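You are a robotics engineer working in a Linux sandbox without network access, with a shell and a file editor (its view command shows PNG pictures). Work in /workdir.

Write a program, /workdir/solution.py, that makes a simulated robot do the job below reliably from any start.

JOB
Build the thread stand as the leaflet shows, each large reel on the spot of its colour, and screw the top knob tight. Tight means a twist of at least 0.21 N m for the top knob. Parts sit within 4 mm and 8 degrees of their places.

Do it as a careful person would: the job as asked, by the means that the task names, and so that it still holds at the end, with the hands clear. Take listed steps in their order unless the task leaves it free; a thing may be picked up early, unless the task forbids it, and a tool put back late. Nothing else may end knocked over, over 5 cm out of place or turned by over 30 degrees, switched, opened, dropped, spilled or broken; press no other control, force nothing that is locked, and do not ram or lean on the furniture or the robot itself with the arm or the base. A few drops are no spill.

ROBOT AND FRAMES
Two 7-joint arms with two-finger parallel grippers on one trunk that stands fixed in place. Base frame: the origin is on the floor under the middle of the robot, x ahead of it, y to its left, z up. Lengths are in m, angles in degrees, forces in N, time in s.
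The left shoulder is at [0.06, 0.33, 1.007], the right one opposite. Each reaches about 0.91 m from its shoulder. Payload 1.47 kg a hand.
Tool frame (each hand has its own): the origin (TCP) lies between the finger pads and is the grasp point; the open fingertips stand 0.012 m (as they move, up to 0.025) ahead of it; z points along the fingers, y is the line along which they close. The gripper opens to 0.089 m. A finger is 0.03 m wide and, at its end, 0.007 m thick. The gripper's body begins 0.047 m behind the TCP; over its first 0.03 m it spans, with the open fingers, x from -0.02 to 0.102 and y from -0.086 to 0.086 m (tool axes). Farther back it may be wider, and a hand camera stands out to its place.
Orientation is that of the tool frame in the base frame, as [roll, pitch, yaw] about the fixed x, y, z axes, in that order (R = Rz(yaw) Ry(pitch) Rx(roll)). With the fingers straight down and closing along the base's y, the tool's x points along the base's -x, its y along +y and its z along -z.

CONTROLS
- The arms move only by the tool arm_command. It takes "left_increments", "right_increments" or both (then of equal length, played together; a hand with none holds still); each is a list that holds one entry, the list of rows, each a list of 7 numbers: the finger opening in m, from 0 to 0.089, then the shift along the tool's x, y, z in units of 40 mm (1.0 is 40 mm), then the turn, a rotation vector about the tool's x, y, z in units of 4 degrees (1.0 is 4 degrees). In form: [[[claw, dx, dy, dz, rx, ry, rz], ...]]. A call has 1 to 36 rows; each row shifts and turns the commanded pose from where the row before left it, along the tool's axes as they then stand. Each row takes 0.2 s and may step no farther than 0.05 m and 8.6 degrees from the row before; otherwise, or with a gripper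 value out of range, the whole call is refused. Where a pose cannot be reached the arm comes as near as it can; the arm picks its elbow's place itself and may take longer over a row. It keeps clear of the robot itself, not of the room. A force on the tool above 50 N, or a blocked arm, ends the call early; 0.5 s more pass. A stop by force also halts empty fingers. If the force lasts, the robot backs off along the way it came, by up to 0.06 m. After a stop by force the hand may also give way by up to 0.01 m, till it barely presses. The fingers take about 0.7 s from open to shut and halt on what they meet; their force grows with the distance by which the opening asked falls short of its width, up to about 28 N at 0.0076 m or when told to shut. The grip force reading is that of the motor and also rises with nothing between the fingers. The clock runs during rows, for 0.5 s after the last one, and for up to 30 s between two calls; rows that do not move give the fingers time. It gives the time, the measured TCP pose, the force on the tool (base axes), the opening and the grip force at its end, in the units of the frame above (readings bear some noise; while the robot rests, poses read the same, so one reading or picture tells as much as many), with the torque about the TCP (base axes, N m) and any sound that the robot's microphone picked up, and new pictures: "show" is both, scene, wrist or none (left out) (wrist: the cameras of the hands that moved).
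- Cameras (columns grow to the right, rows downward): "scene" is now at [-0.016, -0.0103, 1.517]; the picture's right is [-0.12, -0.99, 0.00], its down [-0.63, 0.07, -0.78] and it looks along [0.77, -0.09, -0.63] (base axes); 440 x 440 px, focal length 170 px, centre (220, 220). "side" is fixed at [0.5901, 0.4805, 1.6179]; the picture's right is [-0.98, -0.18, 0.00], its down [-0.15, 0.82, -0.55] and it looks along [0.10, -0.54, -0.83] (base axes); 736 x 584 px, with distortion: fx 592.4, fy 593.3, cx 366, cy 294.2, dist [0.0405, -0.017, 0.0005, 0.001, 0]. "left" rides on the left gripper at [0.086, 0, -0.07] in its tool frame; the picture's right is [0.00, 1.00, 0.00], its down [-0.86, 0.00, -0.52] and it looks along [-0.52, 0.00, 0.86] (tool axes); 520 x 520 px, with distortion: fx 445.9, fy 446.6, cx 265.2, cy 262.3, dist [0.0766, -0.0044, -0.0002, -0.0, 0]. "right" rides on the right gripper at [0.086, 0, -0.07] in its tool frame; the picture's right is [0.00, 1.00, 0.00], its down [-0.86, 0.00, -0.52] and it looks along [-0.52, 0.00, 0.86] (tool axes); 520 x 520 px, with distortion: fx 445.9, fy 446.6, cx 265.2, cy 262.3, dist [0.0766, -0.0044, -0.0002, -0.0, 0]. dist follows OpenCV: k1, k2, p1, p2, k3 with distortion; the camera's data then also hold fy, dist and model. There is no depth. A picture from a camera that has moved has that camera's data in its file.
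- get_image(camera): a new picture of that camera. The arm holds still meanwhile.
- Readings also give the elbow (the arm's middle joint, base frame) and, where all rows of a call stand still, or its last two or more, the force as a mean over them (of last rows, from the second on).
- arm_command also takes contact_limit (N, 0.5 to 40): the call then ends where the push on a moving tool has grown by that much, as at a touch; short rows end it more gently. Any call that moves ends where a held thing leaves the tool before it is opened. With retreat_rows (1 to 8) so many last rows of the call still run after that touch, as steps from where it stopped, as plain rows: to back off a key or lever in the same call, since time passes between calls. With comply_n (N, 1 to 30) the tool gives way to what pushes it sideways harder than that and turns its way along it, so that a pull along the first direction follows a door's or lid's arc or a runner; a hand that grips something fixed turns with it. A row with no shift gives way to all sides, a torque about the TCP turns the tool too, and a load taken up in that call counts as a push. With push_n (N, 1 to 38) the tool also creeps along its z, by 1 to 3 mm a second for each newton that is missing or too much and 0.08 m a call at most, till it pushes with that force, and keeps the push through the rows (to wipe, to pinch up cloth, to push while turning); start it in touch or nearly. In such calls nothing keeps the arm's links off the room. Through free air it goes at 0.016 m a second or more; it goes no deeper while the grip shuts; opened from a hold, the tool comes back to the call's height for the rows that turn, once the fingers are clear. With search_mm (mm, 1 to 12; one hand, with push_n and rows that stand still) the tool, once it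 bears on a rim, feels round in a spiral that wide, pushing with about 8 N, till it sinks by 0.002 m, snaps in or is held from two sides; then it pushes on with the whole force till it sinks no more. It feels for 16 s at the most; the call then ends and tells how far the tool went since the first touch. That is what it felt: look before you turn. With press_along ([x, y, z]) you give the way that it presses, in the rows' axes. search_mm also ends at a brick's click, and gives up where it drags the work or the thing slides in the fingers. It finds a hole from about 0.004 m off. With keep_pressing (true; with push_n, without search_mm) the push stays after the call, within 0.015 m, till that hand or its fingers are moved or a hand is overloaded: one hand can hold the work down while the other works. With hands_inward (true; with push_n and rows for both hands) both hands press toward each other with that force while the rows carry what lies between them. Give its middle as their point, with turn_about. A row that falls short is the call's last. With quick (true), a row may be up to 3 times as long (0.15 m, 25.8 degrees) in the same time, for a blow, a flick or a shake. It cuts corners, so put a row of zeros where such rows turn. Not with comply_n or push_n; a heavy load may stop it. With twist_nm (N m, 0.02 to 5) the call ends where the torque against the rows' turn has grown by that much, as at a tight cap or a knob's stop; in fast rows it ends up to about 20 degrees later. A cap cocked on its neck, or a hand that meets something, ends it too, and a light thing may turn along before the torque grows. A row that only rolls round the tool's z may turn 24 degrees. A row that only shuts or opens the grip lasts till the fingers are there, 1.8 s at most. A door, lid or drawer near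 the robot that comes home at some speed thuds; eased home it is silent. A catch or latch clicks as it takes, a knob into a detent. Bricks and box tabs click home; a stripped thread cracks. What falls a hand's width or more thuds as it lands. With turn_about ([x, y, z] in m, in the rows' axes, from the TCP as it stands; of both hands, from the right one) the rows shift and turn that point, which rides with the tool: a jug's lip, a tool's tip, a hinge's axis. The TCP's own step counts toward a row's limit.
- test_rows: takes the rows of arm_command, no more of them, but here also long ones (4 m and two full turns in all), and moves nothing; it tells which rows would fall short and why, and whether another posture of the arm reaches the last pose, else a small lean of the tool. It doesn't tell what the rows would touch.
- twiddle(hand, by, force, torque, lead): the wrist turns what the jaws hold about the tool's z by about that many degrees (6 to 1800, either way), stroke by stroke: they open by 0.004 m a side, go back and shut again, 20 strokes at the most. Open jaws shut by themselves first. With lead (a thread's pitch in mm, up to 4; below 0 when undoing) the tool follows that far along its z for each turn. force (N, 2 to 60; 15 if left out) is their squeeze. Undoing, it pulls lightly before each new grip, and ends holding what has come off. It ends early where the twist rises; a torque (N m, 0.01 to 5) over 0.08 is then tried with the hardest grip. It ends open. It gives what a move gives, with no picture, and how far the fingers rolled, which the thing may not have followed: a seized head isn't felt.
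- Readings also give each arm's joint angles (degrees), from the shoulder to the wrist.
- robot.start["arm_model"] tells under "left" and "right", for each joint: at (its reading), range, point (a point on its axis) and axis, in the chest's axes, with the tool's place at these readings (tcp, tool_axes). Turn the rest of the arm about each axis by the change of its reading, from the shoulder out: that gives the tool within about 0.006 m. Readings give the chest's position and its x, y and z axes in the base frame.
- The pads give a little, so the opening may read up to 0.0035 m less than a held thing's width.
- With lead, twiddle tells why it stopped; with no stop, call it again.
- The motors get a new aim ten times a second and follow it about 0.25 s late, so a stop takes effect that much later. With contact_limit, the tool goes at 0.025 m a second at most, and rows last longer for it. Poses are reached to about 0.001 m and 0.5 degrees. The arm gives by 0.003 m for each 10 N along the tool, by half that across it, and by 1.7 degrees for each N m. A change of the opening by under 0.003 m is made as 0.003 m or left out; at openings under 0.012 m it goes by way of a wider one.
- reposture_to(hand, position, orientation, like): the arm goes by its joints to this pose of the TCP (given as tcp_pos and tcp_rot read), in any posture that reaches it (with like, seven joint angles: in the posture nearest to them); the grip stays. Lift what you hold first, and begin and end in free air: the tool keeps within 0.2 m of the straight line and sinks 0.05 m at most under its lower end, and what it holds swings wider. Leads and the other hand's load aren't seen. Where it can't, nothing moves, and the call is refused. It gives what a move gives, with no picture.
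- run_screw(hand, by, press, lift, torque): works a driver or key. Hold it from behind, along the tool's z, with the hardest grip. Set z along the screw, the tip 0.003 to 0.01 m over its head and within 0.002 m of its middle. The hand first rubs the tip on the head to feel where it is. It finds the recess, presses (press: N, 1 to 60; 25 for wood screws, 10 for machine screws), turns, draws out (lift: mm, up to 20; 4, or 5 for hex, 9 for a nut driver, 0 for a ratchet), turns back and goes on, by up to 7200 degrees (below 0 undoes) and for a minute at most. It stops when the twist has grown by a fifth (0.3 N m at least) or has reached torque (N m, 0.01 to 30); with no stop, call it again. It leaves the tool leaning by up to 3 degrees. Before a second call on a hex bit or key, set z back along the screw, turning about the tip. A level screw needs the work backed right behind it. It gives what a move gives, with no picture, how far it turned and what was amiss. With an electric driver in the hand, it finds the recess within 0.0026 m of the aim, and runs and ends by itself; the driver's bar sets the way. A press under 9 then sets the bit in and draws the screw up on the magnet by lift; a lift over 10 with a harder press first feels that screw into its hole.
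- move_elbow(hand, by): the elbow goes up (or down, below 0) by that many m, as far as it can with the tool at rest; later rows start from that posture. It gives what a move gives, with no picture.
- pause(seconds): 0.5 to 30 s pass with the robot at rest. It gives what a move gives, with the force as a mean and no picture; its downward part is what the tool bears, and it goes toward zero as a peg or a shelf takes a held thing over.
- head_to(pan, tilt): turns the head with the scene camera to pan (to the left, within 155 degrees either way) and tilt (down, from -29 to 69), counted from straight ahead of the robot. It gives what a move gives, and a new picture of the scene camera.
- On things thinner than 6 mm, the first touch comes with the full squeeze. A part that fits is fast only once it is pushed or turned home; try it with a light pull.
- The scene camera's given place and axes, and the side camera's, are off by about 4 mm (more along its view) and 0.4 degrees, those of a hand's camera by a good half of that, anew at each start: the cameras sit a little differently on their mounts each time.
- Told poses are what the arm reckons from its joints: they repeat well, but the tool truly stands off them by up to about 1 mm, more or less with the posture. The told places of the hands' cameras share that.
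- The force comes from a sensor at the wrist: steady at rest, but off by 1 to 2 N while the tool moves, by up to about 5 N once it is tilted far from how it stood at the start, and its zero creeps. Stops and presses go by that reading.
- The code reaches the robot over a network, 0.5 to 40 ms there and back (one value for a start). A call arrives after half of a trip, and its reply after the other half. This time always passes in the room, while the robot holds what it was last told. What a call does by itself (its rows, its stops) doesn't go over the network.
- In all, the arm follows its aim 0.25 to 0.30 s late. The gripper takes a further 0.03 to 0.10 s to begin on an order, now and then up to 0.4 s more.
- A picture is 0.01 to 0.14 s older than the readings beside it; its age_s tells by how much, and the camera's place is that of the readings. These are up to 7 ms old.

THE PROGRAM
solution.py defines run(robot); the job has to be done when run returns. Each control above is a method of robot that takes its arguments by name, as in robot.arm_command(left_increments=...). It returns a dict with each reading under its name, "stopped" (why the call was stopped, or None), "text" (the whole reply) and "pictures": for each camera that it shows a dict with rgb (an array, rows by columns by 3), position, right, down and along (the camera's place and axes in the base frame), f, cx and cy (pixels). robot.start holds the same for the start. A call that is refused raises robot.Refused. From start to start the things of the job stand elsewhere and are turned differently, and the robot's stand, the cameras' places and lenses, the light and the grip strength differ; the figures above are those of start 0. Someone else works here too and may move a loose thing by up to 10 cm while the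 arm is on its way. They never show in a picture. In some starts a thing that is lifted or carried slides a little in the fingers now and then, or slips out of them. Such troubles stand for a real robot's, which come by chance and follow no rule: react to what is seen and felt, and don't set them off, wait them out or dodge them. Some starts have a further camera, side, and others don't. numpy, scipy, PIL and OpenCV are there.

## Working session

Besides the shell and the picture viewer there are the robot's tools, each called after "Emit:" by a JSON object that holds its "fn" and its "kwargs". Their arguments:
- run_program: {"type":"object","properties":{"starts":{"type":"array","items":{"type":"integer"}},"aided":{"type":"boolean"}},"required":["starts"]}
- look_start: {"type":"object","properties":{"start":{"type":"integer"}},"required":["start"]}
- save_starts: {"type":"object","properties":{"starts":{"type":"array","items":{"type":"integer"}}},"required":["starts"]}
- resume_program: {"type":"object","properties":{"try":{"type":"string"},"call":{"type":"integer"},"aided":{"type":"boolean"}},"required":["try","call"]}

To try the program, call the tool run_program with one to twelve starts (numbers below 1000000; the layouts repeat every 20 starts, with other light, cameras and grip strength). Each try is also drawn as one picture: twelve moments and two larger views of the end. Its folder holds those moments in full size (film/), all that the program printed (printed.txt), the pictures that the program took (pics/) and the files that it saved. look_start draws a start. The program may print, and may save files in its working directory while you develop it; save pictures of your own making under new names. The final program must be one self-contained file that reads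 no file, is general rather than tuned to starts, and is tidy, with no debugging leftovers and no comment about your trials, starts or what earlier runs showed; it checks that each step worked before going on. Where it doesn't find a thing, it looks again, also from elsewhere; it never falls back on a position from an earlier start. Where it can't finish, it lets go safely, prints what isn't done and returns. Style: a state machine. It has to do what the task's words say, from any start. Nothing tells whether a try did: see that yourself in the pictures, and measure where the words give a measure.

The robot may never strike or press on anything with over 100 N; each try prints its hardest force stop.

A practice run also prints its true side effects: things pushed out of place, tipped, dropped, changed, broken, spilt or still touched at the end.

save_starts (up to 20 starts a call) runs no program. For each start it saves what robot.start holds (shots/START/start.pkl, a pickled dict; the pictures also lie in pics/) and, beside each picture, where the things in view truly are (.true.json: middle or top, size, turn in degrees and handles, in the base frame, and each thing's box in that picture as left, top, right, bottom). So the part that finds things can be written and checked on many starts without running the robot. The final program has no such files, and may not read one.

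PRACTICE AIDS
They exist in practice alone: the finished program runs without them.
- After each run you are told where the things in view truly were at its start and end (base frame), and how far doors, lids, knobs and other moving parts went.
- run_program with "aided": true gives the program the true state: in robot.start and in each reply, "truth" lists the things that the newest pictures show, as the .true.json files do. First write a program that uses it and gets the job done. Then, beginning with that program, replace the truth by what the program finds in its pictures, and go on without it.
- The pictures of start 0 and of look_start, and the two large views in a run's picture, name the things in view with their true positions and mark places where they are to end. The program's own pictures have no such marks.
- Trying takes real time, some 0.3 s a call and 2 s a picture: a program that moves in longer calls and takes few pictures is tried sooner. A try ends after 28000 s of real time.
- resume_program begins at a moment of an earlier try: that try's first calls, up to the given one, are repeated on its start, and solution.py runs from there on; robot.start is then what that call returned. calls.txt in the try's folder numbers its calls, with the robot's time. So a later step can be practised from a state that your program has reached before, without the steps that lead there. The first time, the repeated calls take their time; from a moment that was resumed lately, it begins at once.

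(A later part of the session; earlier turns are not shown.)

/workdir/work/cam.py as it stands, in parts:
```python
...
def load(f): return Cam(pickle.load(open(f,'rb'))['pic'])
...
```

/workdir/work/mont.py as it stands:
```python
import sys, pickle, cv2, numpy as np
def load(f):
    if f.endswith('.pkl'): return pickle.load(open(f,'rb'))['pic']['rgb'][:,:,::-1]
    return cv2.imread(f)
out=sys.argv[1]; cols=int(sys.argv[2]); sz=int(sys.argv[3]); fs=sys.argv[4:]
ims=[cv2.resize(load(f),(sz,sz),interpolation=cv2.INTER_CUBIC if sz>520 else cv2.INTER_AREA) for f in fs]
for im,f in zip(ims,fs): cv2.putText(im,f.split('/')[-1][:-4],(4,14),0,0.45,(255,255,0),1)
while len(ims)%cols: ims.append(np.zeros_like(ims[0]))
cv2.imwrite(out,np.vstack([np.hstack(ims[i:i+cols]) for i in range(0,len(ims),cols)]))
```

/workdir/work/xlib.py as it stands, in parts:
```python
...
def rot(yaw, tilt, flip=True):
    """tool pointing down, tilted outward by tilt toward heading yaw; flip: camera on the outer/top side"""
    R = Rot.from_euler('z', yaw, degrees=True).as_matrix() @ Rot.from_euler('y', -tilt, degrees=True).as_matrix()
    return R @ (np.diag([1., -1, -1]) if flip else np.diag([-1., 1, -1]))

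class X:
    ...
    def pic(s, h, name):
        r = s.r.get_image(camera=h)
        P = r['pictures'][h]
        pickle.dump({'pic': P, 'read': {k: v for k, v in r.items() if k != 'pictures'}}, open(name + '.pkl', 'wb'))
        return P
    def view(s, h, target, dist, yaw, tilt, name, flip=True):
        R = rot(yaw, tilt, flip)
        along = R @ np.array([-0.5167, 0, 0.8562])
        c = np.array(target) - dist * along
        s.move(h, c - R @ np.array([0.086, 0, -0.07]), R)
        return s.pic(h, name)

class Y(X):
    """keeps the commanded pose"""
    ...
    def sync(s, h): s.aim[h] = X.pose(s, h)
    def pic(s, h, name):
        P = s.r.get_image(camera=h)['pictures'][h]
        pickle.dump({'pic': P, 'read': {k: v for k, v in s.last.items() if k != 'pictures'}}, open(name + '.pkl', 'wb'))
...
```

```bash
cd /workdir; sed -e "s/\[[\"']stopped.*//" -e 's/the force on the tool changed by as much as was asked.*/CONTACT/' -e 's/ (\(left\|right\) hand)//' -e 's/; the commanded pose is now the measured one//' runs/006_start0/printed.txt | grep -v "None \[\]$" | cut -c1-230 | head -90
```

```text
pick green
place green
  r 46.5 [ 0.7246 -0.0929  0.8593] err [ 0.2 -0.7 40. ] 0.21 F [0.3, 0.2, -0.5] gap 0.0332 27.9 q [ -6  40  26  95  52  23 -94] stopped in row 4: CONTACT
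  r 62.7 [ 0.7161 -0.0986  0.8235] err [ -8.5  -5.7 -35.8] 1.1 F [4.2, -2.1, 8.8] gap 0.0332 28.5 q [ -10   44   31   97   55   18 -102] None ['the right tool went since the first touch: [-0.008, -0.0056, -0.001]']
  r 63.7 [ 0.7159 -0.0979  0.8236] err [-0.2  0.7  4.3] 0.19 F [0.0, 0.4, 0.2] gap 0.0332 27.7 q [ -10   44   31   97   55   18 -102] stopped in row 1: CONTACT
   above seat 0.0002701044828959942
pick red
place red
  l 88.8 [ 0.5801 -0.0364  0.826 ] err [-0.6 -0.1  6.7] 0.22 F [-0.3, -0.7, 0.8] gap 0.0352 28.0 q [ 65  39 -40 122 -33 -26  50] stopped in row 10: CONTACT
   above seat 0.002670104482895952
pick yellow
place yellow
  l 107.0 [ 0.6338 -0.1131  1.0011] err [0.2 1.1 1.1] 0.23 F [0.4, -0.1, 0.7] gap 0.0 22.4 q [ 55  30 -15  87 -44  36  75] stopped in row 9: the held thing left the tool ['heard: thud', 'stopped in row 9 (left hand): the held thin
  l 111.0 [ 0.635  -0.1142  0.8329] err [ 1.4 -0.  13.6] 0.2 F [1.1, -0.3, 1.1] gap 0.0 21.8 q [ 59  46 -22  90 -54  21  95] stopped in row 10: CONTACT
  l 116.2 [ 0.6421 -0.1151  0.8259] err [ 7.1 -0.9 -7. ] 0.57 F [1.3, -0.1, 1.2] gap 0.0 22.0 q [ 58  48 -23  88 -54  20  96] stopped in row 3: it sank and bears again, or is held from two sides ['the left tool went since the firs
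  l 117.3 [ 0.6429 -0.1152  0.8253] err [ 0.8 -0.1  6. ] 0.1 F [1.3, -0.5, 0.8] gap 0.0 22.6 q [ 58  48 -23  88 -54  20  96] stopped in row 2: CONTACT
   above seat 0.001970104482896029
pick blue
place blue
  l 139.6 [0.725  0.0104 0.8611] err [-1.   0.  43.7] 0.22 F [-0.1, -0.1, 1.0] gap 0.036 27.7 q [ 10  47  16  77  16  37 -57] stopped in row 3: CONTACT
  l 148.4 [0.722  0.0039 0.8233] err [ -3.   -6.5 -37.8] 1.01 F [0.1, -0.8, 1.3] gap 0.036 28.0 q [ 10  50  17  79  17  31 -59] stopped in row 3: it sank and bears again, or is held from two sides ['the left tool went since the fi
  l 149.4 [0.722  0.004  0.8231] err [0.  0.1 5.7] 0.0 F [0.3, -0.7, 0.4] gap 0.036 27.4 q [ 10  50  17  79  16  31 -59] stopped in row 2: CONTACT
   above seat 0.001696588155656431
pick black
place black
  l 170.3 [0.6369 0.0383 0.8633] err [ 1.6 -0.6 44. ] 0.12 F [0.0, -0.3, 1.7] gap 0.0352 27.9 q [-10  34  42 122  24 -15 -48] stopped in row 3: CONTACT
  l 180.9 [0.6361 0.0331 0.8261] err [ -0.8  -5.2 -37.2] 1.84 F [-0.1, 0.3, 1.6] gap 0.0332 27.9 q [ -4  39  38 120  24 -18 -49] stopped in row 3: it sank and bears again, or is held from two sides ['the left tool went since the f
  l 181.9 [0.6359 0.0331 0.8256] err [-0.2  0.   6.3] 0.1 F [0.2, 0.0, 0.2] gap 0.0332 27.1 q [ -4  39  37 120  24 -18 -48] stopped in row 2: CONTACT
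   above seat 0.002270104482895996
pick column
place column
  r 205.4 [ 0.6578 -0.0427  0.9998] err [ -0.6   0.4 152.5] 0.14 F [0.2, 0.2, -0.6] gap 0.03 28.6 q [ 10  15  14 116 -24   3  20] stopped in row 7: CONTACT
  r 215.2 [ 0.654  -0.0467  0.9196] err [ -3.8  -4.  -80.2] 0.9 F [0.3, 0.1, -0.5] gap 0.03 27.9 q [ 27  22  -7 120 -30 -11  28] None ['the right tool went since the first touch: [-0.0032, -0.0036, -0.08]']
  r 219.0 [ 0.6536 -0.047   0.852 ] err [-0.4 -0.3  4.7] 0.14 F [0.2, 0.2, 0.0] gap 0.03 27.8 q [ 35  32 -16 120 -24 -21  26] stopped in row 15: CONTACT
   above seat 0.0006701044828960612
pick tier
place tier
  r 239.9 [ 0.6583 -0.04    0.9818] err [ 0.4  1.9 92.5] 0.24 F [0.9, 0.0, -0.8] gap 0.0344 27.4 q [ 26  16  -3 113 -50   7  56] stopped in row 4: CONTACT
  r 244.1 [ 0.6565 -0.0418  0.9677] err [ -1.8  -1.8 -14.1] 0.36 F [0.3, 0.2, -0.4] gap 0.0344 27.7 q [ 28  17  -7 113 -56   5  62] stopped in row 3: it sank and bears again, or is held from two sides ['the right tool went since t
  r 245.1 [ 0.6565 -0.0418  0.9677] err [ 0.   0.  78.4] 0.0 F [0.6, 0.6, -0.4] gap 0.0344 27.9 q [ 28  17  -7 113 -56   5  62] stopped in row 3: CONTACT
   above seat 0.07437010448289605
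pick small0
place small0
  r 267.0 [ 0.7132 -0.0455  0.9325] err [ 0.2  0.2 34.6] 0.22 F [0.7, -0.1, 0.7] gap 0.028 27.9 q [  2  44  20  71  23  56 -81] stopped in row 4: CONTACT
  r 284.2 [ 0.7138 -0.0423  0.9314] err [ 0.6  3.2 -1.1] 0.14 F [-2.3, -0.2, 7.1] gap 0.028 27.6 q [  2  44  21  70  22  57 -80] None ['the right tool went since the first touch: [0.0006, 0.003, -0.0009]']
  r 285.2 [ 0.7138 -0.0428  0.9311] err [ 0.  -0.5 33.2] 0.0 F [0.4, 0.4, 0.6] gap 0.028 28.1 q [  2  44  21  70  22  57 -80] stopped in row 2: CONTACT
   above seat 0.02920724802006902
pick small1
place small1
  r 307.2 [0.6601 0.0088 0.9324] err [ 0.8  0.3 34.5] 0.14 F [0.0, 0.2, 0.7] gap 0.028 27.5 q [ 18  29  17  96 -49  35  67] stopped in row 4: CONTACT
  r 314.4 [0.6588 0.0036 0.9023] err [ -1.3  -5.2 -30.1] 0.84 F [-0.1, -0.1, 0.7] gap 0.028 27.7 q [ 20  30  14  98 -52  32  71] stopped in row 3: it sank and bears again, or is held from two sides ['the right tool went since the 
  r 315.5 [0.6589 0.0037 0.9023] err [0.1 0.1 4.4] 0.1 F [0.4, 0.3, 0.5] gap 0.028 28.2 q [ 20  30  14  98 -52  32  71] stopped in row 1: CONTACT
   above seat 0.0004072480200689732
pick small2
place small2
  r 330.4 [ 0.5988 -0.325   0.9995] err [-0.5 -0.  -0.5] 0.1 F [0.3, 0.3, -0.3] gap 0.0 17.8 q [ -5  -7   6 134   1  18   0] stopped in row 7: the held thing left the tool ['heard: thud', 'stopped in row 7 (right hand): the held t
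  r 335.9 [ 0.662  -0.0928  0.9223] err [ 1.1 -0.2 24.4] 0.1 F [0.3, 0.3, -0.3] gap 0.0 18.2 q [  5  21  17 111  28  19 -50] stopped in row 6: CONTACT
  r 345.1 [ 0.673  -0.0794  0.8926] err [ 11.   13.4 -29.7] 2.88 F [0.7, 0.1, 1.2] gap 0.0 22.1 q [  8  26  14 107  25  20 -46] stopped in row 3: it sank and bears again, or is held from two sides ['the right tool went since the f
   above seat -0.004592751979931031
pick small3
place small3
  r 369.9 [ 0.6103 -0.0413  0.9138] err [-0.6 -0.3 15.9] 0.14 F [-0.8, -0.1, -0.1] gap 0.028 27.5 q [ 19  17   8 117 -44  17  56] stopped in row 7: CONTACT
  r 387.8 [ 0.6057 -0.0392  0.9018] err [ -4.6   2.1 -12. ] 4.0 F [-3.0, -4.7, 9.1] gap 0.028 27.9 q [ 25  18   3 117 -52  17  68] None ['the right tool went since the first touch: [-0.0043, 0.0017, -0.0017]']
  r 388.8 [ 0.6062 -0.0382  0.9016] err [0.5 1.  3.7] 0.21 F [0.5, -1.4, 0.9] gap 0.028 27.5 q [ 25  18   3 117 -52  17  68] stopped in row 1: CONTACT
   above seat -0.0002927519799310607
pick cushion
place cushion
  r 411.9 [ 0.6566 -0.037   0.9648] err [-1.1  3.  51.5] 0.5 F [-0.4, -0.1, -0.7] gap 0.054 27.9 q [ 51  20 -26 110 -51  16  75] stopped in row 4: CONTACT
  r 421.7 [ 0.6521 -0.0424  0.9176] err [ -4.5  -5.4 -47.2] 1.08 F [0.3, 0.2, 0.9] gap 0.054 27.5 q [ 55  25 -32 111 -61  11  88] stopped in row 3: it sank and bears again, or is held from two sides ['the right tool went since the
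  r 422.7 [ 0.6521 -0.0424  0.9176] err [0.  0.  4.3] 0.1 F [0.1, 0.2, 0.7] gap 0.054 28.2 q [ 55  25 -32 111 -61  11  88] stopped in row 1: CONTACT
   above seat 0.0002701044828959942
pick knob0
place knob0
  l 443.8 [0.585  0.1188 0.7771] err [ 0.  -1.2  4.6] 0.44 F [0.0, 0.3, 0.7] gap 0.028 27.5 q [ 15  33   8 105  -6  42  86] stopped in row 5: CONTACT
   above seat 0.0006000000000000449
```

```bash
cd /workdir; sed -e "s/\[[\"']stopped.*//" -e 's/the force on the tool changed by as much as was asked.*/CONTACT/' -e 's/ q \[[^]]*\]//' runs/006_start0/printed.txt | cut -c1-150 | awk 'NR<=12 || /pick yellow/,/place yellow/ {print}' | head -12;  sed -e "s/\[[\"']stopped.*//" -e 's/ q \[[^]]*\]//' runs/006_start0/printed.txt | grep -A3 "^pick" | grep -v "^--" | awk '/^pick/{printf "\n%s:",$2} !/^pick/{for(i=1;i<=NF;i++) if($i=="gap") printf " %s/%s",$(i+1),$(i+2)}'; echo; grep "left the tool" runs/006_start0/printed.txt | cut -c1-700 | head -1; R=runs/006_start0; python3 work/mont.py work/b.png 5 380 $R/{green_held,green_hover,red_hover,blue_hover,black_hover,column_held,column_hover,tier_held,tier_hover,tier_on,small1_hover,cushion_hover,cushion_on,knob0_pre,knob0_held}.pkl; ls -l --time-style=full-iso $R/*.pkl | sort -k7 | awk '{print $7,$9}' | sed -n '1p;$p'
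```

```text
  r 14.0 [ 0.7922 -0.0505  0.8746] err [-0.1 -0.5 -0.4] 0.22 F [0.0, 0.4, 0.1] gap 0.0396 0.0 None []
  r 15.6 [ 0.7922 -0.0501  0.8749] err [-0.1 -0.1 -0.1] 0.28 F [0.1, 1.5, -0.1] gap 0.012 27.6 None []
  r 16.8 [ 0.7922 -0.05    0.875 ] err [-0.1  0.  -4. ] 0.32 F [0.5, 1.8, -7.5] gap 0.012 28.2 None []
  r 20.1 [ 0.6578 -0.042   0.8758] err [ 0.5 -2.  -3.2] 0.3 F [0.3, -0.3, -11.1] gap 0.012 28.0 None []
  r 21.3 [ 0.6578 -0.0414  0.8753] err [ 0.5 -1.4  0.3] 0.17 F [1.7, 0.4, -0.4] gap 0.012 28.4 None []
  r 22.4 [ 0.6569 -0.0403  0.8749] err [-0.4 -0.3 -0.1] 0.17 F [0.2, 0.3, -0.3] gap 0.0396 0.1 None []
  r 28.1 [ 0.63   -0.0531  1.0254] err [-0.3 -0.5 -0.3] 0.33 F [0.6, 0.2, -0.1] gap 0.0396 0.1 None []
pick green
  r 36.6 [0.6181 0.1263 0.8006] err [-0.  -1.2 -0.7] 0.1 F [0.2, 0.1, -0.1] gap 0.0516 0.2 None []
  r 37.9 [0.6179 0.1268 0.8007] err [-0.2 -0.7 -0.6] 0.1 F [-0.1, 0.3, 0.0] gap 0.0332 27.5 None []
  r 39.1 [0.6176 0.1269 0.8209] err [-0.5 -0.6 -0.4] 0.12 F [0.2, 0.4, -0.6] gap 0.0332 27.6 None []
place green

green: 0.0516/0.2 0.0332/27.5 0.0332/27.6
red: 0.052/0.0 0.0352/27.6 0.0352/28.1
yellow: 0.052/0.1 0.0352/27.9 0.0352/27.4
blue: 0.052/0.0 0.036/28.0 0.036/27.7
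black: 0.052/0.1 0.0352/27.4 0.0352/28.0
column: 0.0452/0.1 0.03/28.0 0.03/27.8
tier: 0.05/0.0 0.0344/27.7 0.0344/27.2
small0: 0.0428/0.1 0.028/27.7 0.028/27.8
small1: 0.044/0.1 0.028/27.8 0.028/27.9
small2: 0.044/0.0 0.028/28.8 0.028/28.6
small3: 0.044/0.0 0.028/28.5 0.028/28.1
cushion: 0.07/0.1 0.054/27.2 0.054/27.8
knob0: 0.0444/0.1 0.028/27.8 0.028/27.8
  l 107.0 [ 0.6338 -0.1131  1.0011] err [0.2 1.1 1.1] 0.23 F [0.4, -0.1, 0.7] gap 0.0 22.4 q [ 55  30 -15  87 -44  36  75] stopped in row 9 (left hand): the held thing left the tool; the commanded pose is now the measured one ['heard: thud', 'stopped in row 9 (left hand): the held thing left the tool; the commanded pose is now the measured one']
10:03:39.490813308 runs/006_start0/base_top.pkl
10:43:10.733368461 runs/006_start0/knob0_free.pkl
```

View /workdir/work/b.png

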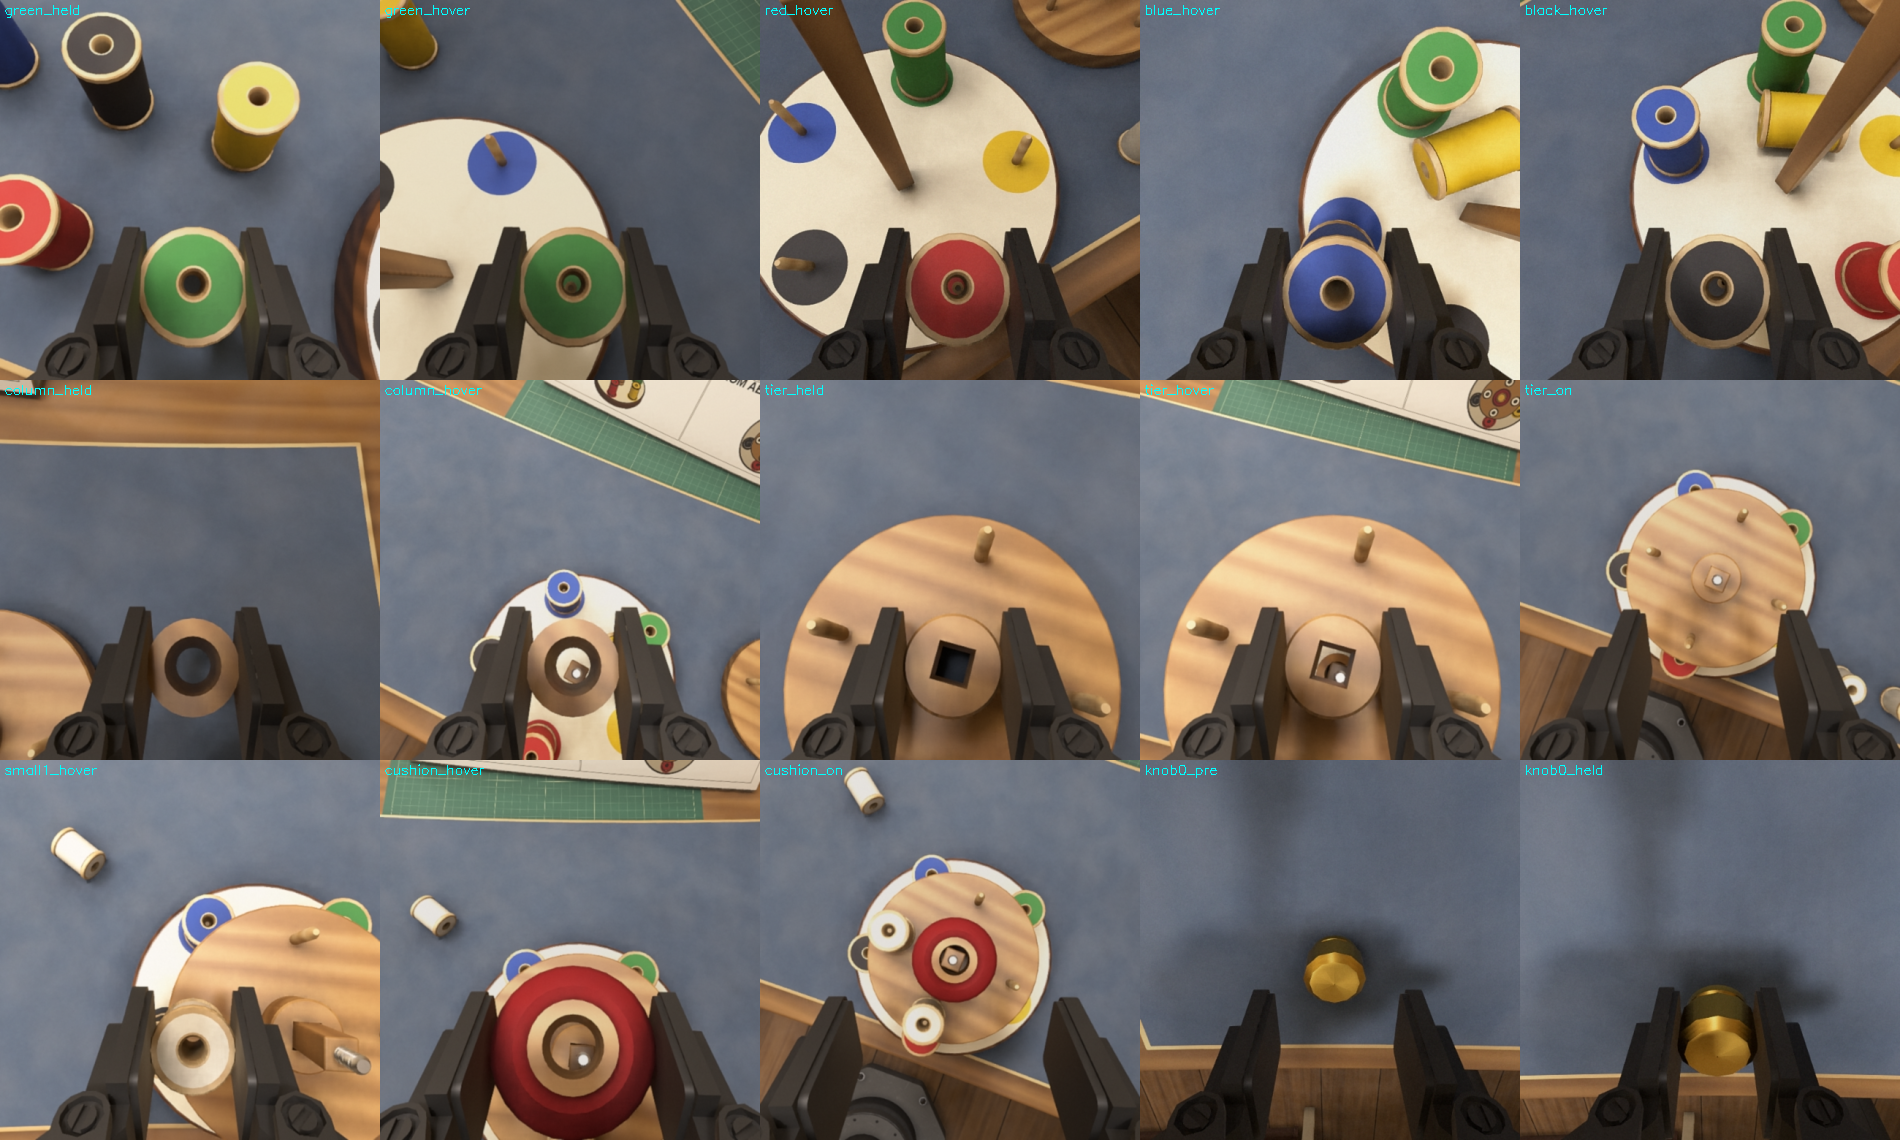

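```bash
cd /workdir; cat > work/tim.py <<'EOF'
import sys,glob,os,pickle
fs=sorted(glob.glob(sys.argv[1]+'/*.pkl'),key=os.path.getmtime); pt=None
for f in fs:
    t=pickle.load(open(f,'rb'))['read'].get('t'); m=os.path.getmtime(f)
    if pt: print('%s %.0f/%.1f=%.1f;'%(os.path.basename(f)[:-4],m-pm,t-pt,(m-pm)/max(t-pt,.1)),end=' ')
    pt,pm=t,m
EOF
python3 work/tim.py runs/006_start0; for r in 003 004 005; do echo; python3 -c "
import os,glob
fs=glob.glob('runs/${r}_start0/pics/*.png'); t=[os.path.getmtime(f) for f in fs]; print(max(t)-min(t), os.path.getmtime('runs/${r}_start0/film.png')-os.path.getmtime('runs/${r}_start0/solution.py'))"; done; top -bn1 | head -12
```

```text
green_pre 17/6.3=2.7; green_held 18/4.7=3.8; green_hover 32/6.2=5.2; green_stuck 8/1.2=6.9; green_free 228/18.4=12.4; red_pre 24/8.7=2.8; red_held 25/4.9=5.2; red_hover 27/7.7=3.5; red_free 29/3.8=7.6; yellow_pre 22/7.9=2.8; yellow_held 30/4.9=6.0; yellow_hover 30/5.7=5.2; yellow_stuck 18/2.5=7.1; yellow_free 72/8.1=8.9; blue_pre 27/8.2=3.3; blue_held 25/4.9=5.1; blue_hover 26/6.2=4.3; blue_stuck 9/1.2=7.3; blue_free 98/11.0=8.9; black_pre 17/7.3=2.4; black_held 20/5.1=3.9; black_hover 22/6.1=3.6; black_stuck 9/1.2=7.5; black_free 102/13.6=7.5; column_pre 17/9.0=1.9; column_held 20/4.7=4.3; column_hover 32/6.0=5.4; column_stuck 16/1.8=8.8; column_free 157/14.8=10.6; tier_pre 23/8.2=2.8; tier_held 27/4.9=5.6; tier_hover 20/5.4=3.7; tier_stuck 11/1.2=9.3; tier_free 59/6.3=9.4; tier_on 6/2.2=2.8; small0_pre 14/6.0=2.3; small0_held 20/4.9=4.0; small0_hover 19/6.5=2.9; small0_stuck 8/1.2=6.8; small0_free 159/19.3=8.2; small1_pre 14/7.9=1.8; small1_held 15/5.0=3.1; small1_hover 16/6.7=2.4; small1_stuck 7/1.3=5.3; small1_free 57/9.5=6.0; small2_pre 13/7.0=1.8; small2_held 19/4.7=4.1; small2_hover 18/5.7=3.1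; small2_stuck 10/1.8=5.7; small2_free 128/11.6=11.0; small3_pre 26/8.5=3.1; small3_held 24/5.7=4.2; small3_hover 20/6.2=3.3; small3_stuck 21/2.0=10.6; small3_free 220/20.1=10.9; cushion_pre 16/8.4=1.9; cushion_held 12/4.9=2.4; cushion_hover 19/7.3=2.6; cushion_stuck 7/1.3=5.3; cushion_free 102/12.0=8.5; cushion_on 10/2.9=3.3; knob0_pre 12/6.2=1.9; knob0_held 16/4.7=3.5; knob0_hover 13/4.3=3.1; knob0_free 13/3.0=4.2; 
0.0 -1798451177.5975916

0.0 -1798451346.030491

0.0 -1798451741.5995898
top - 10:45:31 up  1:09,  0 users,  load average: 0.12, 0.07, 0.02
Tasks: 80 total, 1 running, 79 sleep, 0 d-sleep, 0 stopped, 0 zombie
%Cpu(s):  0.0 us,  2.3 sy,  0.0 ni, 93.0 id,  0.0 wa,  0.0 hi,  2.3 si,  2.3 st 
MiB Mem :   3984.7 total,   3633.9 free,    285.1 used,    282.2 buff/cache     
MiB Swap:      0.0 total,      0.0 free,      0.0 used.   3699.7 avail Mem 

  PID USER      PR  NI    VIRT    RES    SHR S  %CPU  %MEM     TIME+ COMMAND
    1 root      10 -10   64744  12656   9928 S   0.0   0.3   0:10.07 process_a+
    2 root      20   0       0      0      0 S   0.0   0.0   0:00.00 kthreadd
    3 root      20   0       0      0      0 S   0.0   0.0   0:00.00 pool_work+
    4 root       0 -20       0      0      0 I   0.0   0.0   0:00.00 kworker/R+
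    5 root       0 -20       0      0      0 I   0.0   0.0   0:00.00 kworker/R+
```

```bash
cd /workdir
cat > work/e5.py <<'EOF'
def run(robot):
    x = Y(robot)
    for h in ('left', 'right'):
        y = 0.24 if h == 'left' else -0.28
        x.last = robot.reposture_to(hand=h, position=[0.66, y, 1.1], orientation=list(Rot.from_matrix(rot(0, 31)).as_euler('xyz', degrees=True)), like=[0, 0, 0, 100, 0, 50, 0])
        x.sync(h)
    x.pic('left', 'sl'); x.pic('right', 'sr')
    x.view('right', [0.76, -0.05, 0.76], 0.40, 15, 35, 'sb')
    x.view('right', [0.70, -0.32, 0.78], 0.22, 0, 47, 'nr')
    x.view('left', [0.69, 0.2, 0.78], 0.22, -10, 47, 'nl')
    print(x.last['t'])
EOF
cat work/xlib.py work/e5.py > solution.py
```

```text
(no output)
```

Emit:
{"fn": "run_program", "kwargs": {"starts": [1,2,3,4,5,6,7,8]}}

```text
start 1: the program ran to its end; ended at 16 s after 10 calls; force stops 0; side effects: none; picture: runs/007_start1/film.png
truly, at the start (base frame, m): red cotton reel middle [0.625, 0.205, 0.774], turned -90.0 degrees; yellow cotton reel middle [0.71, 0.13, 0.774], turned -90.0 degrees; green cotton reel middle [0.625, 0.13, 0.774], turned -90.0 degrees; blue cotton reel middle [0.71, 0.28, 0.774], turned -90.0 degrees; black cotton reel middle [0.71, 0.205, 0.774], turned -90.0 degrees; turned column middle [0.765, -0.37, 0.786], turned -90.0 degrees; upper tier middle [0.73, -0.255, 0.772], turned -90.0 degrees; small cream reel middle [0.605, -0.205, 0.766], turned -90.0 degrees; small cream reel middle [0.605, -0.265, 0.766], turned -90.0 degrees; small cream reel middle [0.605, -0.325, 0.766], turned -90.0 degrees; small cream reel middle [0.605, -0.385, 0.766], turned -90.0 degrees; red pincushion middle [0.685, -0.385, 0.767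], turned -90.0 degrees; top knob middle [0.625, 0.28, 0.76], turned -90.0 degrees; blue felt board middle [0.74, -0.05, 0.744], turned -90.0 degrees
truly, at the end (base frame, m): red cotton reel middle [0.625, 0.205, 0.774], turned -90.0 degrees; yellow cotton reel middle [0.71, 0.13, 0.774], turned -90.0 degrees; green cotton reel middle [0.625, 0.13, 0.774], turned -90.0 degrees; blue cotton reel middle [0.71, 0.28, 0.774], turned -90.0 degrees; black cotton reel middle [0.71, 0.205, 0.774], turned -90.0 degrees; turned column middle [0.765, -0.37, 0.786], turned -90.0 degrees; upper tier middle [0.73, -0.255, 0.772], turned -90.0 degrees; small cream reel middle [0.605, -0.205, 0.766], turned -90.0 degrees; small cream reel middle [0.605, -0.265, 0.766], turned -90.0 degrees; small cream reel middle [0.605, -0.325, 0.766], turned -90.0 degrees; small cream reel middle [0.605, -0.385, 0.766], turned -90.0 degrees; red pincushion middle [0.685, -0.385, 0.767], turned -90.0 degrees; top knob middle [0.625, 0.28, 0.76], turned -90.0 degrees; blue felt board middle [0.74, -0.05, 0.744], turned -90.0 degrees; thread stand base middle [0.8, -0.05, 0.842], turned -90.0 degrees; oak quilt tray middle [0.82, -0.34, 0.51], turned -90.0 degrees
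  r 9.9 [ 0.7035 -0.0656  1.053 ] err [-1.  -0.7  0.6] 0.2 F [-0.1, 0.1, 0.1] gap 0.0887 0.1 q [28 19 -5 92 -5 34 12] None []
  r 13.5 [ 0.6324 -0.3194  0.8809] err [ 0.1  0.6 -0.1] 0.51 F [0.0, -0.1, 0.3] gap 0.0887 0.1 q [ 20  17 -24 140 -18 -23  20] None []
  l 16.2 [0.6239 0.2116 0.882 ] err [ 0.6 -0.2  1. ] 0.35 F [0.1, -0.2, -0.3] gap 0.0887 0.1 q [ 60  30 -62 133 -51 -31  62] None []
16.2

start 2: the program ran to its end; ended at 15 s after 10 calls; force stops 0; side effects: none; picture: runs/007_start2/film.png
truly, at the start (base frame, m): red cotton reel middle [0.625, 0.205, 0.774], turned -90.0 degrees; yellow cotton reel middle [0.71, 0.13, 0.774], turned -90.0 degrees; green cotton reel middle [0.625, 0.13, 0.774], turned -90.0 degrees; blue cotton reel middle [0.71, 0.28, 0.774], turned -90.0 degrees; black cotton reel middle [0.71, 0.205, 0.774], turned -90.0 degrees; turned column middle [0.765, -0.37, 0.786], turned -90.0 degrees; upper tier middle [0.73, -0.255, 0.772], turned -90.0 degrees; small cream reel middle [0.605, -0.205, 0.766], turned -90.0 degrees; small cream reel middle [0.605, -0.265, 0.766], turned -90.0 degrees; small cream reel middle [0.605, -0.325, 0.766], turned -90.0 degrees; small cream reel middle [0.605, -0.385, 0.766], turned -90.0 degrees; red pincushion middle [0.685, -0.385, 0.767], turned -90.0 degrees; top knob middle [0.625, 0.28, 0.76], turned -90.0 degrees
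truly, at the end (base frame, m): red cotton reel middle [0.625, 0.205, 0.774], turned -90.0 degrees; yellow cotton reel middle [0.71, 0.13, 0.774], turned -90.0 degrees; green cotton reel middle [0.625, 0.13, 0.774], turned -90.0 degrees; blue cotton reel middle [0.71, 0.28, 0.774], turned -90.0 degrees; black cotton reel middle [0.71, 0.205, 0.774], turned -90.0 degrees; turned column middle [0.765, -0.37, 0.786], turned -90.0 degrees; upper tier middle [0.73, -0.255, 0.772], turned -90.0 degrees; small cream reel middle [0.605, -0.205, 0.766], turned -90.0 degrees; small cream reel middle [0.605, -0.265, 0.766], turned -90.0 degrees; small cream reel middle [0.605, -0.325, 0.766], turned -90.0 degrees; small cream reel middle [0.605, -0.385, 0.766], turned -90.0 degrees; red pincushion middle [0.685, -0.385, 0.767], turned -90.0 degrees; top knob middle [0.625, 0.28, 0.76], turned -90.0 degrees; blue felt board middle [0.74, -0.05, 0.744], turned -90.0 degrees; thread stand base middle [0.8, -0.05, 0.842], turned -90.0 degrees; oak quilt tray middle [0.82, -0.34, 0.51], turned -90.0 degrees
  r 10.2 [ 0.7036 -0.0659  1.0536] err [-0.9 -1.   1.2] 0.19 F [1.3, 0.4, -0.6] gap 0.0888 0.1 q [  8  20  18  92 -19  35  20] None []
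  r 12.9 [ 0.6328 -0.321   0.8817] err [ 0.5 -1.   0.7] 0.23 F [1.9, 0.2, -1.3] gap 0.0888 0.0 q [ 43  25 -55 135 -46 -28  52] None []
  l 15.1 [0.6233 0.2123 0.8818] err [-0.   0.5  0.8] 0.46 F [-0.4, 0.2, 0.7] gap 0.0888 0.1 q [ 41  19 -35 138 -23 -23  27] None []
15.1

start 3: the program ran to its end; ended at 15 s after 10 calls; force stops 0; side effects: none; picture: runs/007_start3/film.png
truly, at the start (base frame, m): red cotton reel middle [0.625, 0.205, 0.774], turned -90.0 degrees; yellow cotton reel middle [0.71, 0.13, 0.774], turned -90.0 degrees; green cotton reel middle [0.625, 0.13, 0.774], turned -90.0 degrees; blue cotton reel middle [0.71, 0.28, 0.774], turned -90.0 degrees; black cotton reel middle [0.71, 0.205, 0.774], turned -90.0 degrees; turned column middle [0.765, -0.37, 0.786], turned -90.0 degrees; upper tier middle [0.73, -0.255, 0.772], turned -90.0 degrees; small cream reel middle [0.605, -0.205, 0.766], turned -90.0 degrees; small cream reel middle [0.605, -0.265, 0.766], turned -90.0 degrees; small cream reel middle [0.605, -0.325, 0.766], turned -90.0 degrees; small cream reel middle [0.605, -0.385, 0.766], turned -90.0 degrees; red pincushion middle [0.685, -0.385, 0.767], turned -90.0 degrees; top knob middle [0.625, 0.28, 0.76], turned -90.0 degrees
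truly, at the end (base frame, m): red cotton reel middle [0.625, 0.205, 0.774], turned -90.0 degrees; yellow cotton reel middle [0.71, 0.13, 0.774], turned -90.0 degrees; green cotton reel middle [0.625, 0.13, 0.774], turned -90.0 degrees; blue cotton reel middle [0.71, 0.28, 0.774], turned -90.0 degrees; black cotton reel middle [0.71, 0.205, 0.774], turned -90.0 degrees; turned column middle [0.765, -0.37, 0.786], turned -90.0 degrees; upper tier middle [0.73, -0.255, 0.772], turned -90.0 degrees; small cream reel middle [0.605, -0.205, 0.766], turned -90.0 degrees; small cream reel middle [0.605, -0.265, 0.766], turned -90.0 degrees; small cream reel middle [0.605, -0.325, 0.766], turned -90.0 degrees; small cream reel middle [0.605, -0.385, 0.766], turned -90.0 degrees; red pincushion middle [0.685, -0.385, 0.767], turned -90.0 degrees; top knob middle [0.625, 0.28, 0.76], turned -90.0 degrees; blue felt board middle [0.74, -0.05, 0.744], turned -90.0 degrees; thread stand base middle [0.8, -0.05, 0.842], turned -90.0 degrees; oak quilt tray middle [0.82, -0.34, 0.51], turned -90.0 degrees
  r 9.9 [ 0.7041 -0.0643  1.0515] err [-0.4  0.6 -0.9] 0.1 F [-1.2, -0.1, -0.5] gap 0.0888 0.1 q [ 32  20 -10  92  -3  34  11] None []
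  r 12.8 [ 0.6324 -0.3207  0.8801] err [ 0.1 -0.7 -0.9] 0.27 F [-1.4, 0.2, -1.2] gap 0.0888 0.1 q [ 21  17 -24 140 -15 -24  18] None []
  l 14.9 [0.6228 0.2128 0.8814] err [-0.5  1.   0.4] 0.22 F [-0.4, -0.4, 0.0] gap 0.0888 0.0 q [ 35  18 -27 139 -15 -23  20] None []
14.9

start 4: the program ran to its end; ended at 15 s after 10 calls; force stops 0; side effects: none; picture: runs/007_start4/film.png
truly, at the start (base frame, m): red cotton reel middle [0.625, 0.205, 0.774], turned -90.0 degrees; yellow cotton reel middle [0.71, 0.13, 0.774], turned -90.0 degrees; green cotton reel middle [0.625, 0.13, 0.774], turned -90.0 degrees; blue cotton reel middle [0.71, 0.28, 0.774], turned -90.0 degrees; black cotton reel middle [0.71, 0.205, 0.774], turned -90.0 degrees; turned column middle [0.765, -0.37, 0.786], turned -90.0 degrees; upper tier middle [0.73, -0.255, 0.772], turned -90.0 degrees; small cream reel middle [0.605, -0.205, 0.766], turned -90.0 degrees; small cream reel middle [0.605, -0.265, 0.766], turned -90.0 degrees; small cream reel middle [0.605, -0.325, 0.766], turned -90.0 degrees; small cream reel middle [0.605, -0.385, 0.766], turned -90.0 degrees; red pincushion middle [0.685, -0.385, 0.767], turned -90.0 degrees; top knob middle [0.625, 0.28, 0.76], turned -90.0 degrees
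truly, at the end (base frame, m): red cotton reel middle [0.625, 0.205, 0.774], turned -90.0 degrees; yellow cotton reel middle [0.71, 0.13, 0.774], turned -90.0 degrees; green cotton reel middle [0.625, 0.13, 0.774], turned -90.0 degrees; blue cotton reel middle [0.71, 0.28, 0.774], turned -90.0 degrees; black cotton reel middle [0.71, 0.205, 0.774], turned -90.0 degrees; turned column middle [0.765, -0.37, 0.786], turned -90.0 degrees; upper tier middle [0.73, -0.255, 0.772], turned -90.0 degrees; small cream reel middle [0.605, -0.205, 0.766], turned -90.0 degrees; small cream reel middle [0.605, -0.265, 0.766], turned -90.0 degrees; small cream reel middle [0.605, -0.325, 0.766], turned -90.0 degrees; small cream reel middle [0.605, -0.385, 0.766], turned -90.0 degrees; red pincushion middle [0.685, -0.385, 0.767], turned -90.0 degrees; top knob middle [0.625, 0.28, 0.76], turned -90.0 degrees; blue felt board middle [0.74, -0.05, 0.744], turned -90.0 degrees; thread stand base middle [0.8, -0.05, 0.842], turned -90.0 degrees; oak quilt tray middle [0.82, -0.34, 0.51], turned -90.0 degrees
  r 9.8 [ 0.705  -0.0659  1.0516] err [ 0.5 -1.  -0.8] 0.29 F [0.1, 0.0, 0.6] gap 0.0888 0.1 q [  6  21  20  92 -20  35  21] None []
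  r 12.7 [ 0.6322 -0.3202  0.8811] err [-0.1 -0.2  0.1] 0.21 F [0.4, 0.4, 1.0] gap 0.0888 0.0 q [ 47  28 -59 134 -49 -31  57] None []
  l 14.9 [0.6227 0.2111 0.881 ] err [-0.6 -0.7  0. ] 0.14 F [0.0, -0.2, -0.2] gap 0.0888 0.1 q [ 38  18 -30 139 -19 -23  23] None []
14.9

start 5: the program ran to its end; ended at 15 s after 10 calls; force stops 0; side effects: none; picture: runs/007_start5/film.png
truly, at the start (base frame, m): red cotton reel middle [0.625, 0.205, 0.774], turned -90.0 degrees; yellow cotton reel middle [0.71, 0.13, 0.774], turned -90.0 degrees; green cotton reel middle [0.625, 0.13, 0.774], turned -90.0 degrees; blue cotton reel middle [0.71, 0.28, 0.774], turned -90.0 degrees; black cotton reel middle [0.71, 0.205, 0.774], turned -90.0 degrees; turned column middle [0.765, -0.37, 0.786], turned -90.0 degrees; upper tier middle [0.73, -0.255, 0.772], turned -90.0 degrees; small cream reel middle [0.605, -0.205, 0.766], turned -90.0 degrees; small cream reel middle [0.605, -0.265, 0.766], turned -90.0 degrees; small cream reel middle [0.605, -0.325, 0.766], turned -90.0 degrees; small cream reel middle [0.605, -0.385, 0.766], turned -90.0 degrees; red pincushion middle [0.685, -0.385, 0.767], turned -90.0 degrees; top knob middle [0.625, 0.28, 0.76], turned -90.0 degrees
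truly, at the end (base frame, m): red cotton reel middle [0.625, 0.205, 0.774], turned -90.0 degrees; yellow cotton reel middle [0.71, 0.13, 0.774], turned -90.0 degrees; green cotton reel middle [0.625, 0.13, 0.774], turned -90.0 degrees; blue cotton reel middle [0.71, 0.28, 0.774], turned -90.0 degrees; black cotton reel middle [0.71, 0.205, 0.774], turned -90.0 degrees; turned column middle [0.765, -0.37, 0.786], turned -90.0 degrees; upper tier middle [0.73, -0.255, 0.772], turned -90.0 degrees; small cream reel middle [0.605, -0.205, 0.766], turned -90.0 degrees; small cream reel middle [0.605, -0.265, 0.766], turned -90.0 degrees; small cream reel middle [0.605, -0.325, 0.766], turned -90.0 degrees; small cream reel middle [0.605, -0.385, 0.766], turned -90.0 degrees; red pincushion middle [0.685, -0.385, 0.767], turned -90.0 degrees; top knob middle [0.625, 0.28, 0.76], turned -90.0 degrees; blue felt board middle [0.74, -0.05, 0.744], turned -90.0 degrees; thread stand base middle [0.8, -0.05, 0.842], turned -90.0 degrees; oak quilt tray middle [0.82, -0.34, 0.51], turned -90.0 degrees
  r 9.7 [ 0.7055 -0.0657  1.0529] err [ 1.  -0.8  0.5] 0.46 F [-0.1, -0.6, 0.6] gap 0.0889 0.0 q [  7  21  19  91 -20  36  21] None []
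  r 12.5 [ 0.6321 -0.3198  0.881 ] err [-0.2  0.2  0. ] 0.25 F [-0.3, 0.0, 0.1] gap 0.0889 0.0 q [ 46  27 -58 135 -47 -30  54] None []
  l 14.9 [0.6235 0.2114 0.8814] err [ 0.2 -0.4  0.4] 0.21 F [-0.1, -0.2, 1.1] gap 0.0889 0.1 q [ 36  18 -29 139 -17 -23  22] None []
14.9

start 6: the program ran to its end; ended at 15 s after 10 calls; force stops 0; side effects: none; picture: runs/007_start6/film.png
truly, at the start (base frame, m): red cotton reel middle [0.625, 0.205, 0.774], turned -90.0 degrees; yellow cotton reel middle [0.71, 0.13, 0.774], turned -90.0 degrees; green cotton reel middle [0.625, 0.13, 0.774], turned -90.0 degrees; blue cotton reel middle [0.71, 0.28, 0.774], turned -90.0 degrees; black cotton reel middle [0.71, 0.205, 0.774], turned -90.0 degrees; turned column middle [0.765, -0.37, 0.786], turned -90.0 degrees; upper tier middle [0.73, -0.255, 0.772], turned -90.0 degrees; small cream reel middle [0.605, -0.205, 0.766], turned -90.0 degrees; small cream reel middle [0.605, -0.265, 0.766], turned -90.0 degrees; small cream reel middle [0.605, -0.325, 0.766], turned -90.0 degrees; small cream reel middle [0.605, -0.385, 0.766], turned -90.0 degrees; red pincushion middle [0.685, -0.385, 0.767], turned -90.0 degrees; top knob middle [0.625, 0.28, 0.76], turned -90.0 degrees; blue felt board middle [0.74, -0.05, 0.744], turned -90.0 degrees; thread stand base middle [0.8, -0.05, 0.842], turned -90.0 degrees
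truly, at the end (base frame, m): red cotton reel middle [0.625, 0.205, 0.774], turned -90.0 degrees; yellow cotton reel middle [0.71, 0.13, 0.774], turned -90.0 degrees; green cotton reel middle [0.625, 0.13, 0.774], turned -90.0 degrees; blue cotton reel middle [0.71, 0.28, 0.774], turned -90.0 degrees; black cotton reel middle [0.71, 0.205, 0.774], turned -90.0 degrees; turned column middle [0.765, -0.37, 0.786], turned -90.0 degrees; upper tier middle [0.73, -0.255, 0.772], turned -90.0 degrees; small cream reel middle [0.605, -0.205, 0.766], turned -90.0 degrees; small cream reel middle [0.605, -0.265, 0.766], turned -90.0 degrees; small cream reel middle [0.605, -0.325, 0.766], turned -90.0 degrees; small cream reel middle [0.605, -0.385, 0.766], turned -90.0 degrees; red pincushion middle [0.685, -0.385, 0.767], turned -90.0 degrees; top knob middle [0.625, 0.28, 0.76], turned -90.0 degrees; blue felt board middle [0.74, -0.05, 0.744], turned -90.0 degrees; thread stand base middle [0.8, -0.05, 0.842], turned -90.0 degrees; oak quilt tray middle [0.82, -0.34, 0.51], turned -90.0 degrees
  r 10.2 [ 0.7049 -0.0641  1.0525] err [0.4 0.8 0.1] 0.32 F [-1.6, -0.3, -1.5] gap 0.0887 0.1 q [ 33  20 -12  92  -1  34   9] None []
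  r 13.0 [ 0.6327 -0.3192  0.8804] err [ 0.4  0.8 -0.6] 0.37 F [-1.9, 0.2, -1.9] gap 0.0887 0.1 q [ 18  17 -20 140 -12 -24  14] None []
  l 15.2 [0.6225 0.2115 0.8824] err [-0.8 -0.3  1.4] 0.3 F [-0.4, 0.1, -0.2] gap 0.0887 0.0 q [ 41  19 -35 139 -22 -23  26] None []
15.2

start 7: the program ran to its end; ended at 15 s after 10 calls; force stops 0; side effects: none; picture: runs/007_start7/film.png
truly, at the start (base frame, m): red cotton reel middle [0.625, 0.205, 0.774], turned -90.0 degrees; yellow cotton reel middle [0.71, 0.13, 0.774], turned -90.0 degrees; green cotton reel middle [0.625, 0.13, 0.774], turned -90.0 degrees; blue cotton reel middle [0.71, 0.28, 0.774], turned -90.0 degrees; black cotton reel middle [0.71, 0.205, 0.774], turned -90.0 degrees; turned column middle [0.765, -0.37, 0.786], turned -90.0 degrees; upper tier middle [0.73, -0.255, 0.772], turned -90.0 degrees; small cream reel middle [0.605, -0.205, 0.766], turned -90.0 degrees; small cream reel middle [0.605, -0.265, 0.766], turned -90.0 degrees; small cream reel middle [0.605, -0.325, 0.766], turned -90.0 degrees; small cream reel middle [0.605, -0.385, 0.766], turned -90.0 degrees; red pincushion middle [0.685, -0.385, 0.767], turned -90.0 degrees; top knob middle [0.625, 0.28, 0.76], turned -90.0 degrees; blue felt board middle [0.74, -0.05, 0.744], turned -90.0 degrees
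truly, at the end (base frame, m): red cotton reel middle [0.625, 0.205, 0.774], turned -90.0 degrees; yellow cotton reel middle [0.71, 0.13, 0.774], turned -90.0 degrees; green cotton reel middle [0.625, 0.13, 0.774], turned -90.0 degrees; blue cotton reel middle [0.71, 0.28, 0.774], turned -90.0 degrees; black cotton reel middle [0.71, 0.205, 0.774], turned -90.0 degrees; turned column middle [0.765, -0.37, 0.786], turned -90.0 degrees; upper tier middle [0.73, -0.255, 0.772], turned -90.0 degrees; small cream reel middle [0.605, -0.205, 0.766], turned -90.0 degrees; small cream reel middle [0.605, -0.265, 0.766], turned -90.0 degrees; small cream reel middle [0.605, -0.325, 0.766], turned -90.0 degrees; small cream reel middle [0.605, -0.385, 0.766], turned -90.0 degrees; red pincushion middle [0.685, -0.385, 0.767], turned -90.0 degrees; top knob middle [0.625, 0.28, 0.76], turned -90.0 degrees; blue felt board middle [0.74, -0.05, 0.744], turned -90.0 degrees; thread stand base middle [0.8, -0.05, 0.842], turned -90.0 degrees; oak quilt tray middle [0.82, -0.34, 0.51], turned -90.0 degrees
  r 9.8 [ 0.7037 -0.0643  1.0524] err [-0.8  0.6 -0. ] 0.27 F [-1.0, -1.5, -0.6] gap 0.0888 0.0 q [29 19 -7 92 -5 34 12] None []
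  r 12.6 [ 0.6323 -0.3193  0.8811] err [-0.   0.7  0.1] 0.41 F [-0.8, -1.0, -1.0] gap 0.0888 0.0 q [ 20  17 -23 140 -16 -23  18] None []
  l 14.7 [0.6238 0.2128 0.8811] err [0.5 1.  0.1] 0.18 F [0.0, -0.3, -0.4] gap 0.0888 0.1 q [ 39  19 -33 138 -22 -24  26] None []
14.7

start 8: the program ran to its end; ended at 16 s after 10 calls; force stops 0; side effects: none; picture: runs/007_start8/film.png
truly, at the start (base frame, m): red cotton reel middle [0.625, 0.205, 0.774], turned -90.0 degrees; yellow cotton reel middle [0.71, 0.13, 0.774], turned -90.0 degrees; green cotton reel middle [0.625, 0.13, 0.774], turned -90.0 degrees; blue cotton reel middle [0.71, 0.28, 0.774], turned -90.0 degrees; black cotton reel middle [0.71, 0.205, 0.774], turned -90.0 degrees; turned column middle [0.765, -0.37, 0.786], turned -90.0 degrees; upper tier middle [0.73, -0.255, 0.772], turned -90.0 degrees; small cream reel middle [0.605, -0.205, 0.766], turned -90.0 degrees; small cream reel middle [0.605, -0.265, 0.766], turned -90.0 degrees; small cream reel middle [0.605, -0.325, 0.766], turned -90.0 degrees; small cream reel middle [0.605, -0.385, 0.766], turned -90.0 degrees; red pincushion middle [0.685, -0.385, 0.767], turned -90.0 degrees; top knob middle [0.625, 0.28, 0.76], turned -90.0 degrees
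truly, at the end (base frame, m): red cotton reel middle [0.625, 0.205, 0.774], turned -90.0 degrees; yellow cotton reel middle [0.71, 0.13, 0.774], turned -90.0 degrees; green cotton reel middle [0.625, 0.13, 0.774], turned -90.0 degrees; blue cotton reel middle [0.71, 0.28, 0.774], turned -90.0 degrees; black cotton reel middle [0.71, 0.205, 0.774], turned -90.0 degrees; turned column middle [0.765, -0.37, 0.786], turned -90.0 degrees; upper tier middle [0.73, -0.255, 0.772], turned -90.0 degrees; small cream reel middle [0.605, -0.205, 0.766], turned -90.0 degrees; small cream reel middle [0.605, -0.265, 0.766], turned -90.0 degrees; small cream reel middle [0.605, -0.325, 0.766], turned -90.0 degrees; small cream reel middle [0.605, -0.385, 0.766], turned -90.0 degrees; red pincushion middle [0.685, -0.385, 0.767], turned -90.0 degrees; top knob middle [0.625, 0.28, 0.76], turned -90.0 degrees; blue felt board middle [0.74, -0.05, 0.744], turned -90.0 degrees; thread stand base middle [0.8, -0.05, 0.842], turned -90.0 degrees; oak quilt tray middle [0.82, -0.34, 0.51], turned -90.0 degrees
  r 10.3 [ 0.7043 -0.0652  1.0533] err [-0.2 -0.3  0.9] 0.29 F [-0.3, -0.3, -0.3] gap 0.0887 0.0 q [  7  20  18  92 -19  35  20] None []
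  r 13.9 [ 0.6325 -0.3191  0.8815] err [0.2 0.9 0.5] 0.5 F [-0.1, 0.0, -0.2] gap 0.0887 0.1 q [ 43  25 -54 135 -46 -28  52] None []
  l 16.1 [0.6229 0.2127 0.8814] err [-0.4  0.9  0.4] 0.14 F [-0.3, 0.1, 0.1] gap 0.0887 0.0 q [ 41  19 -34 139 -22 -24  27] None []
16.1
```

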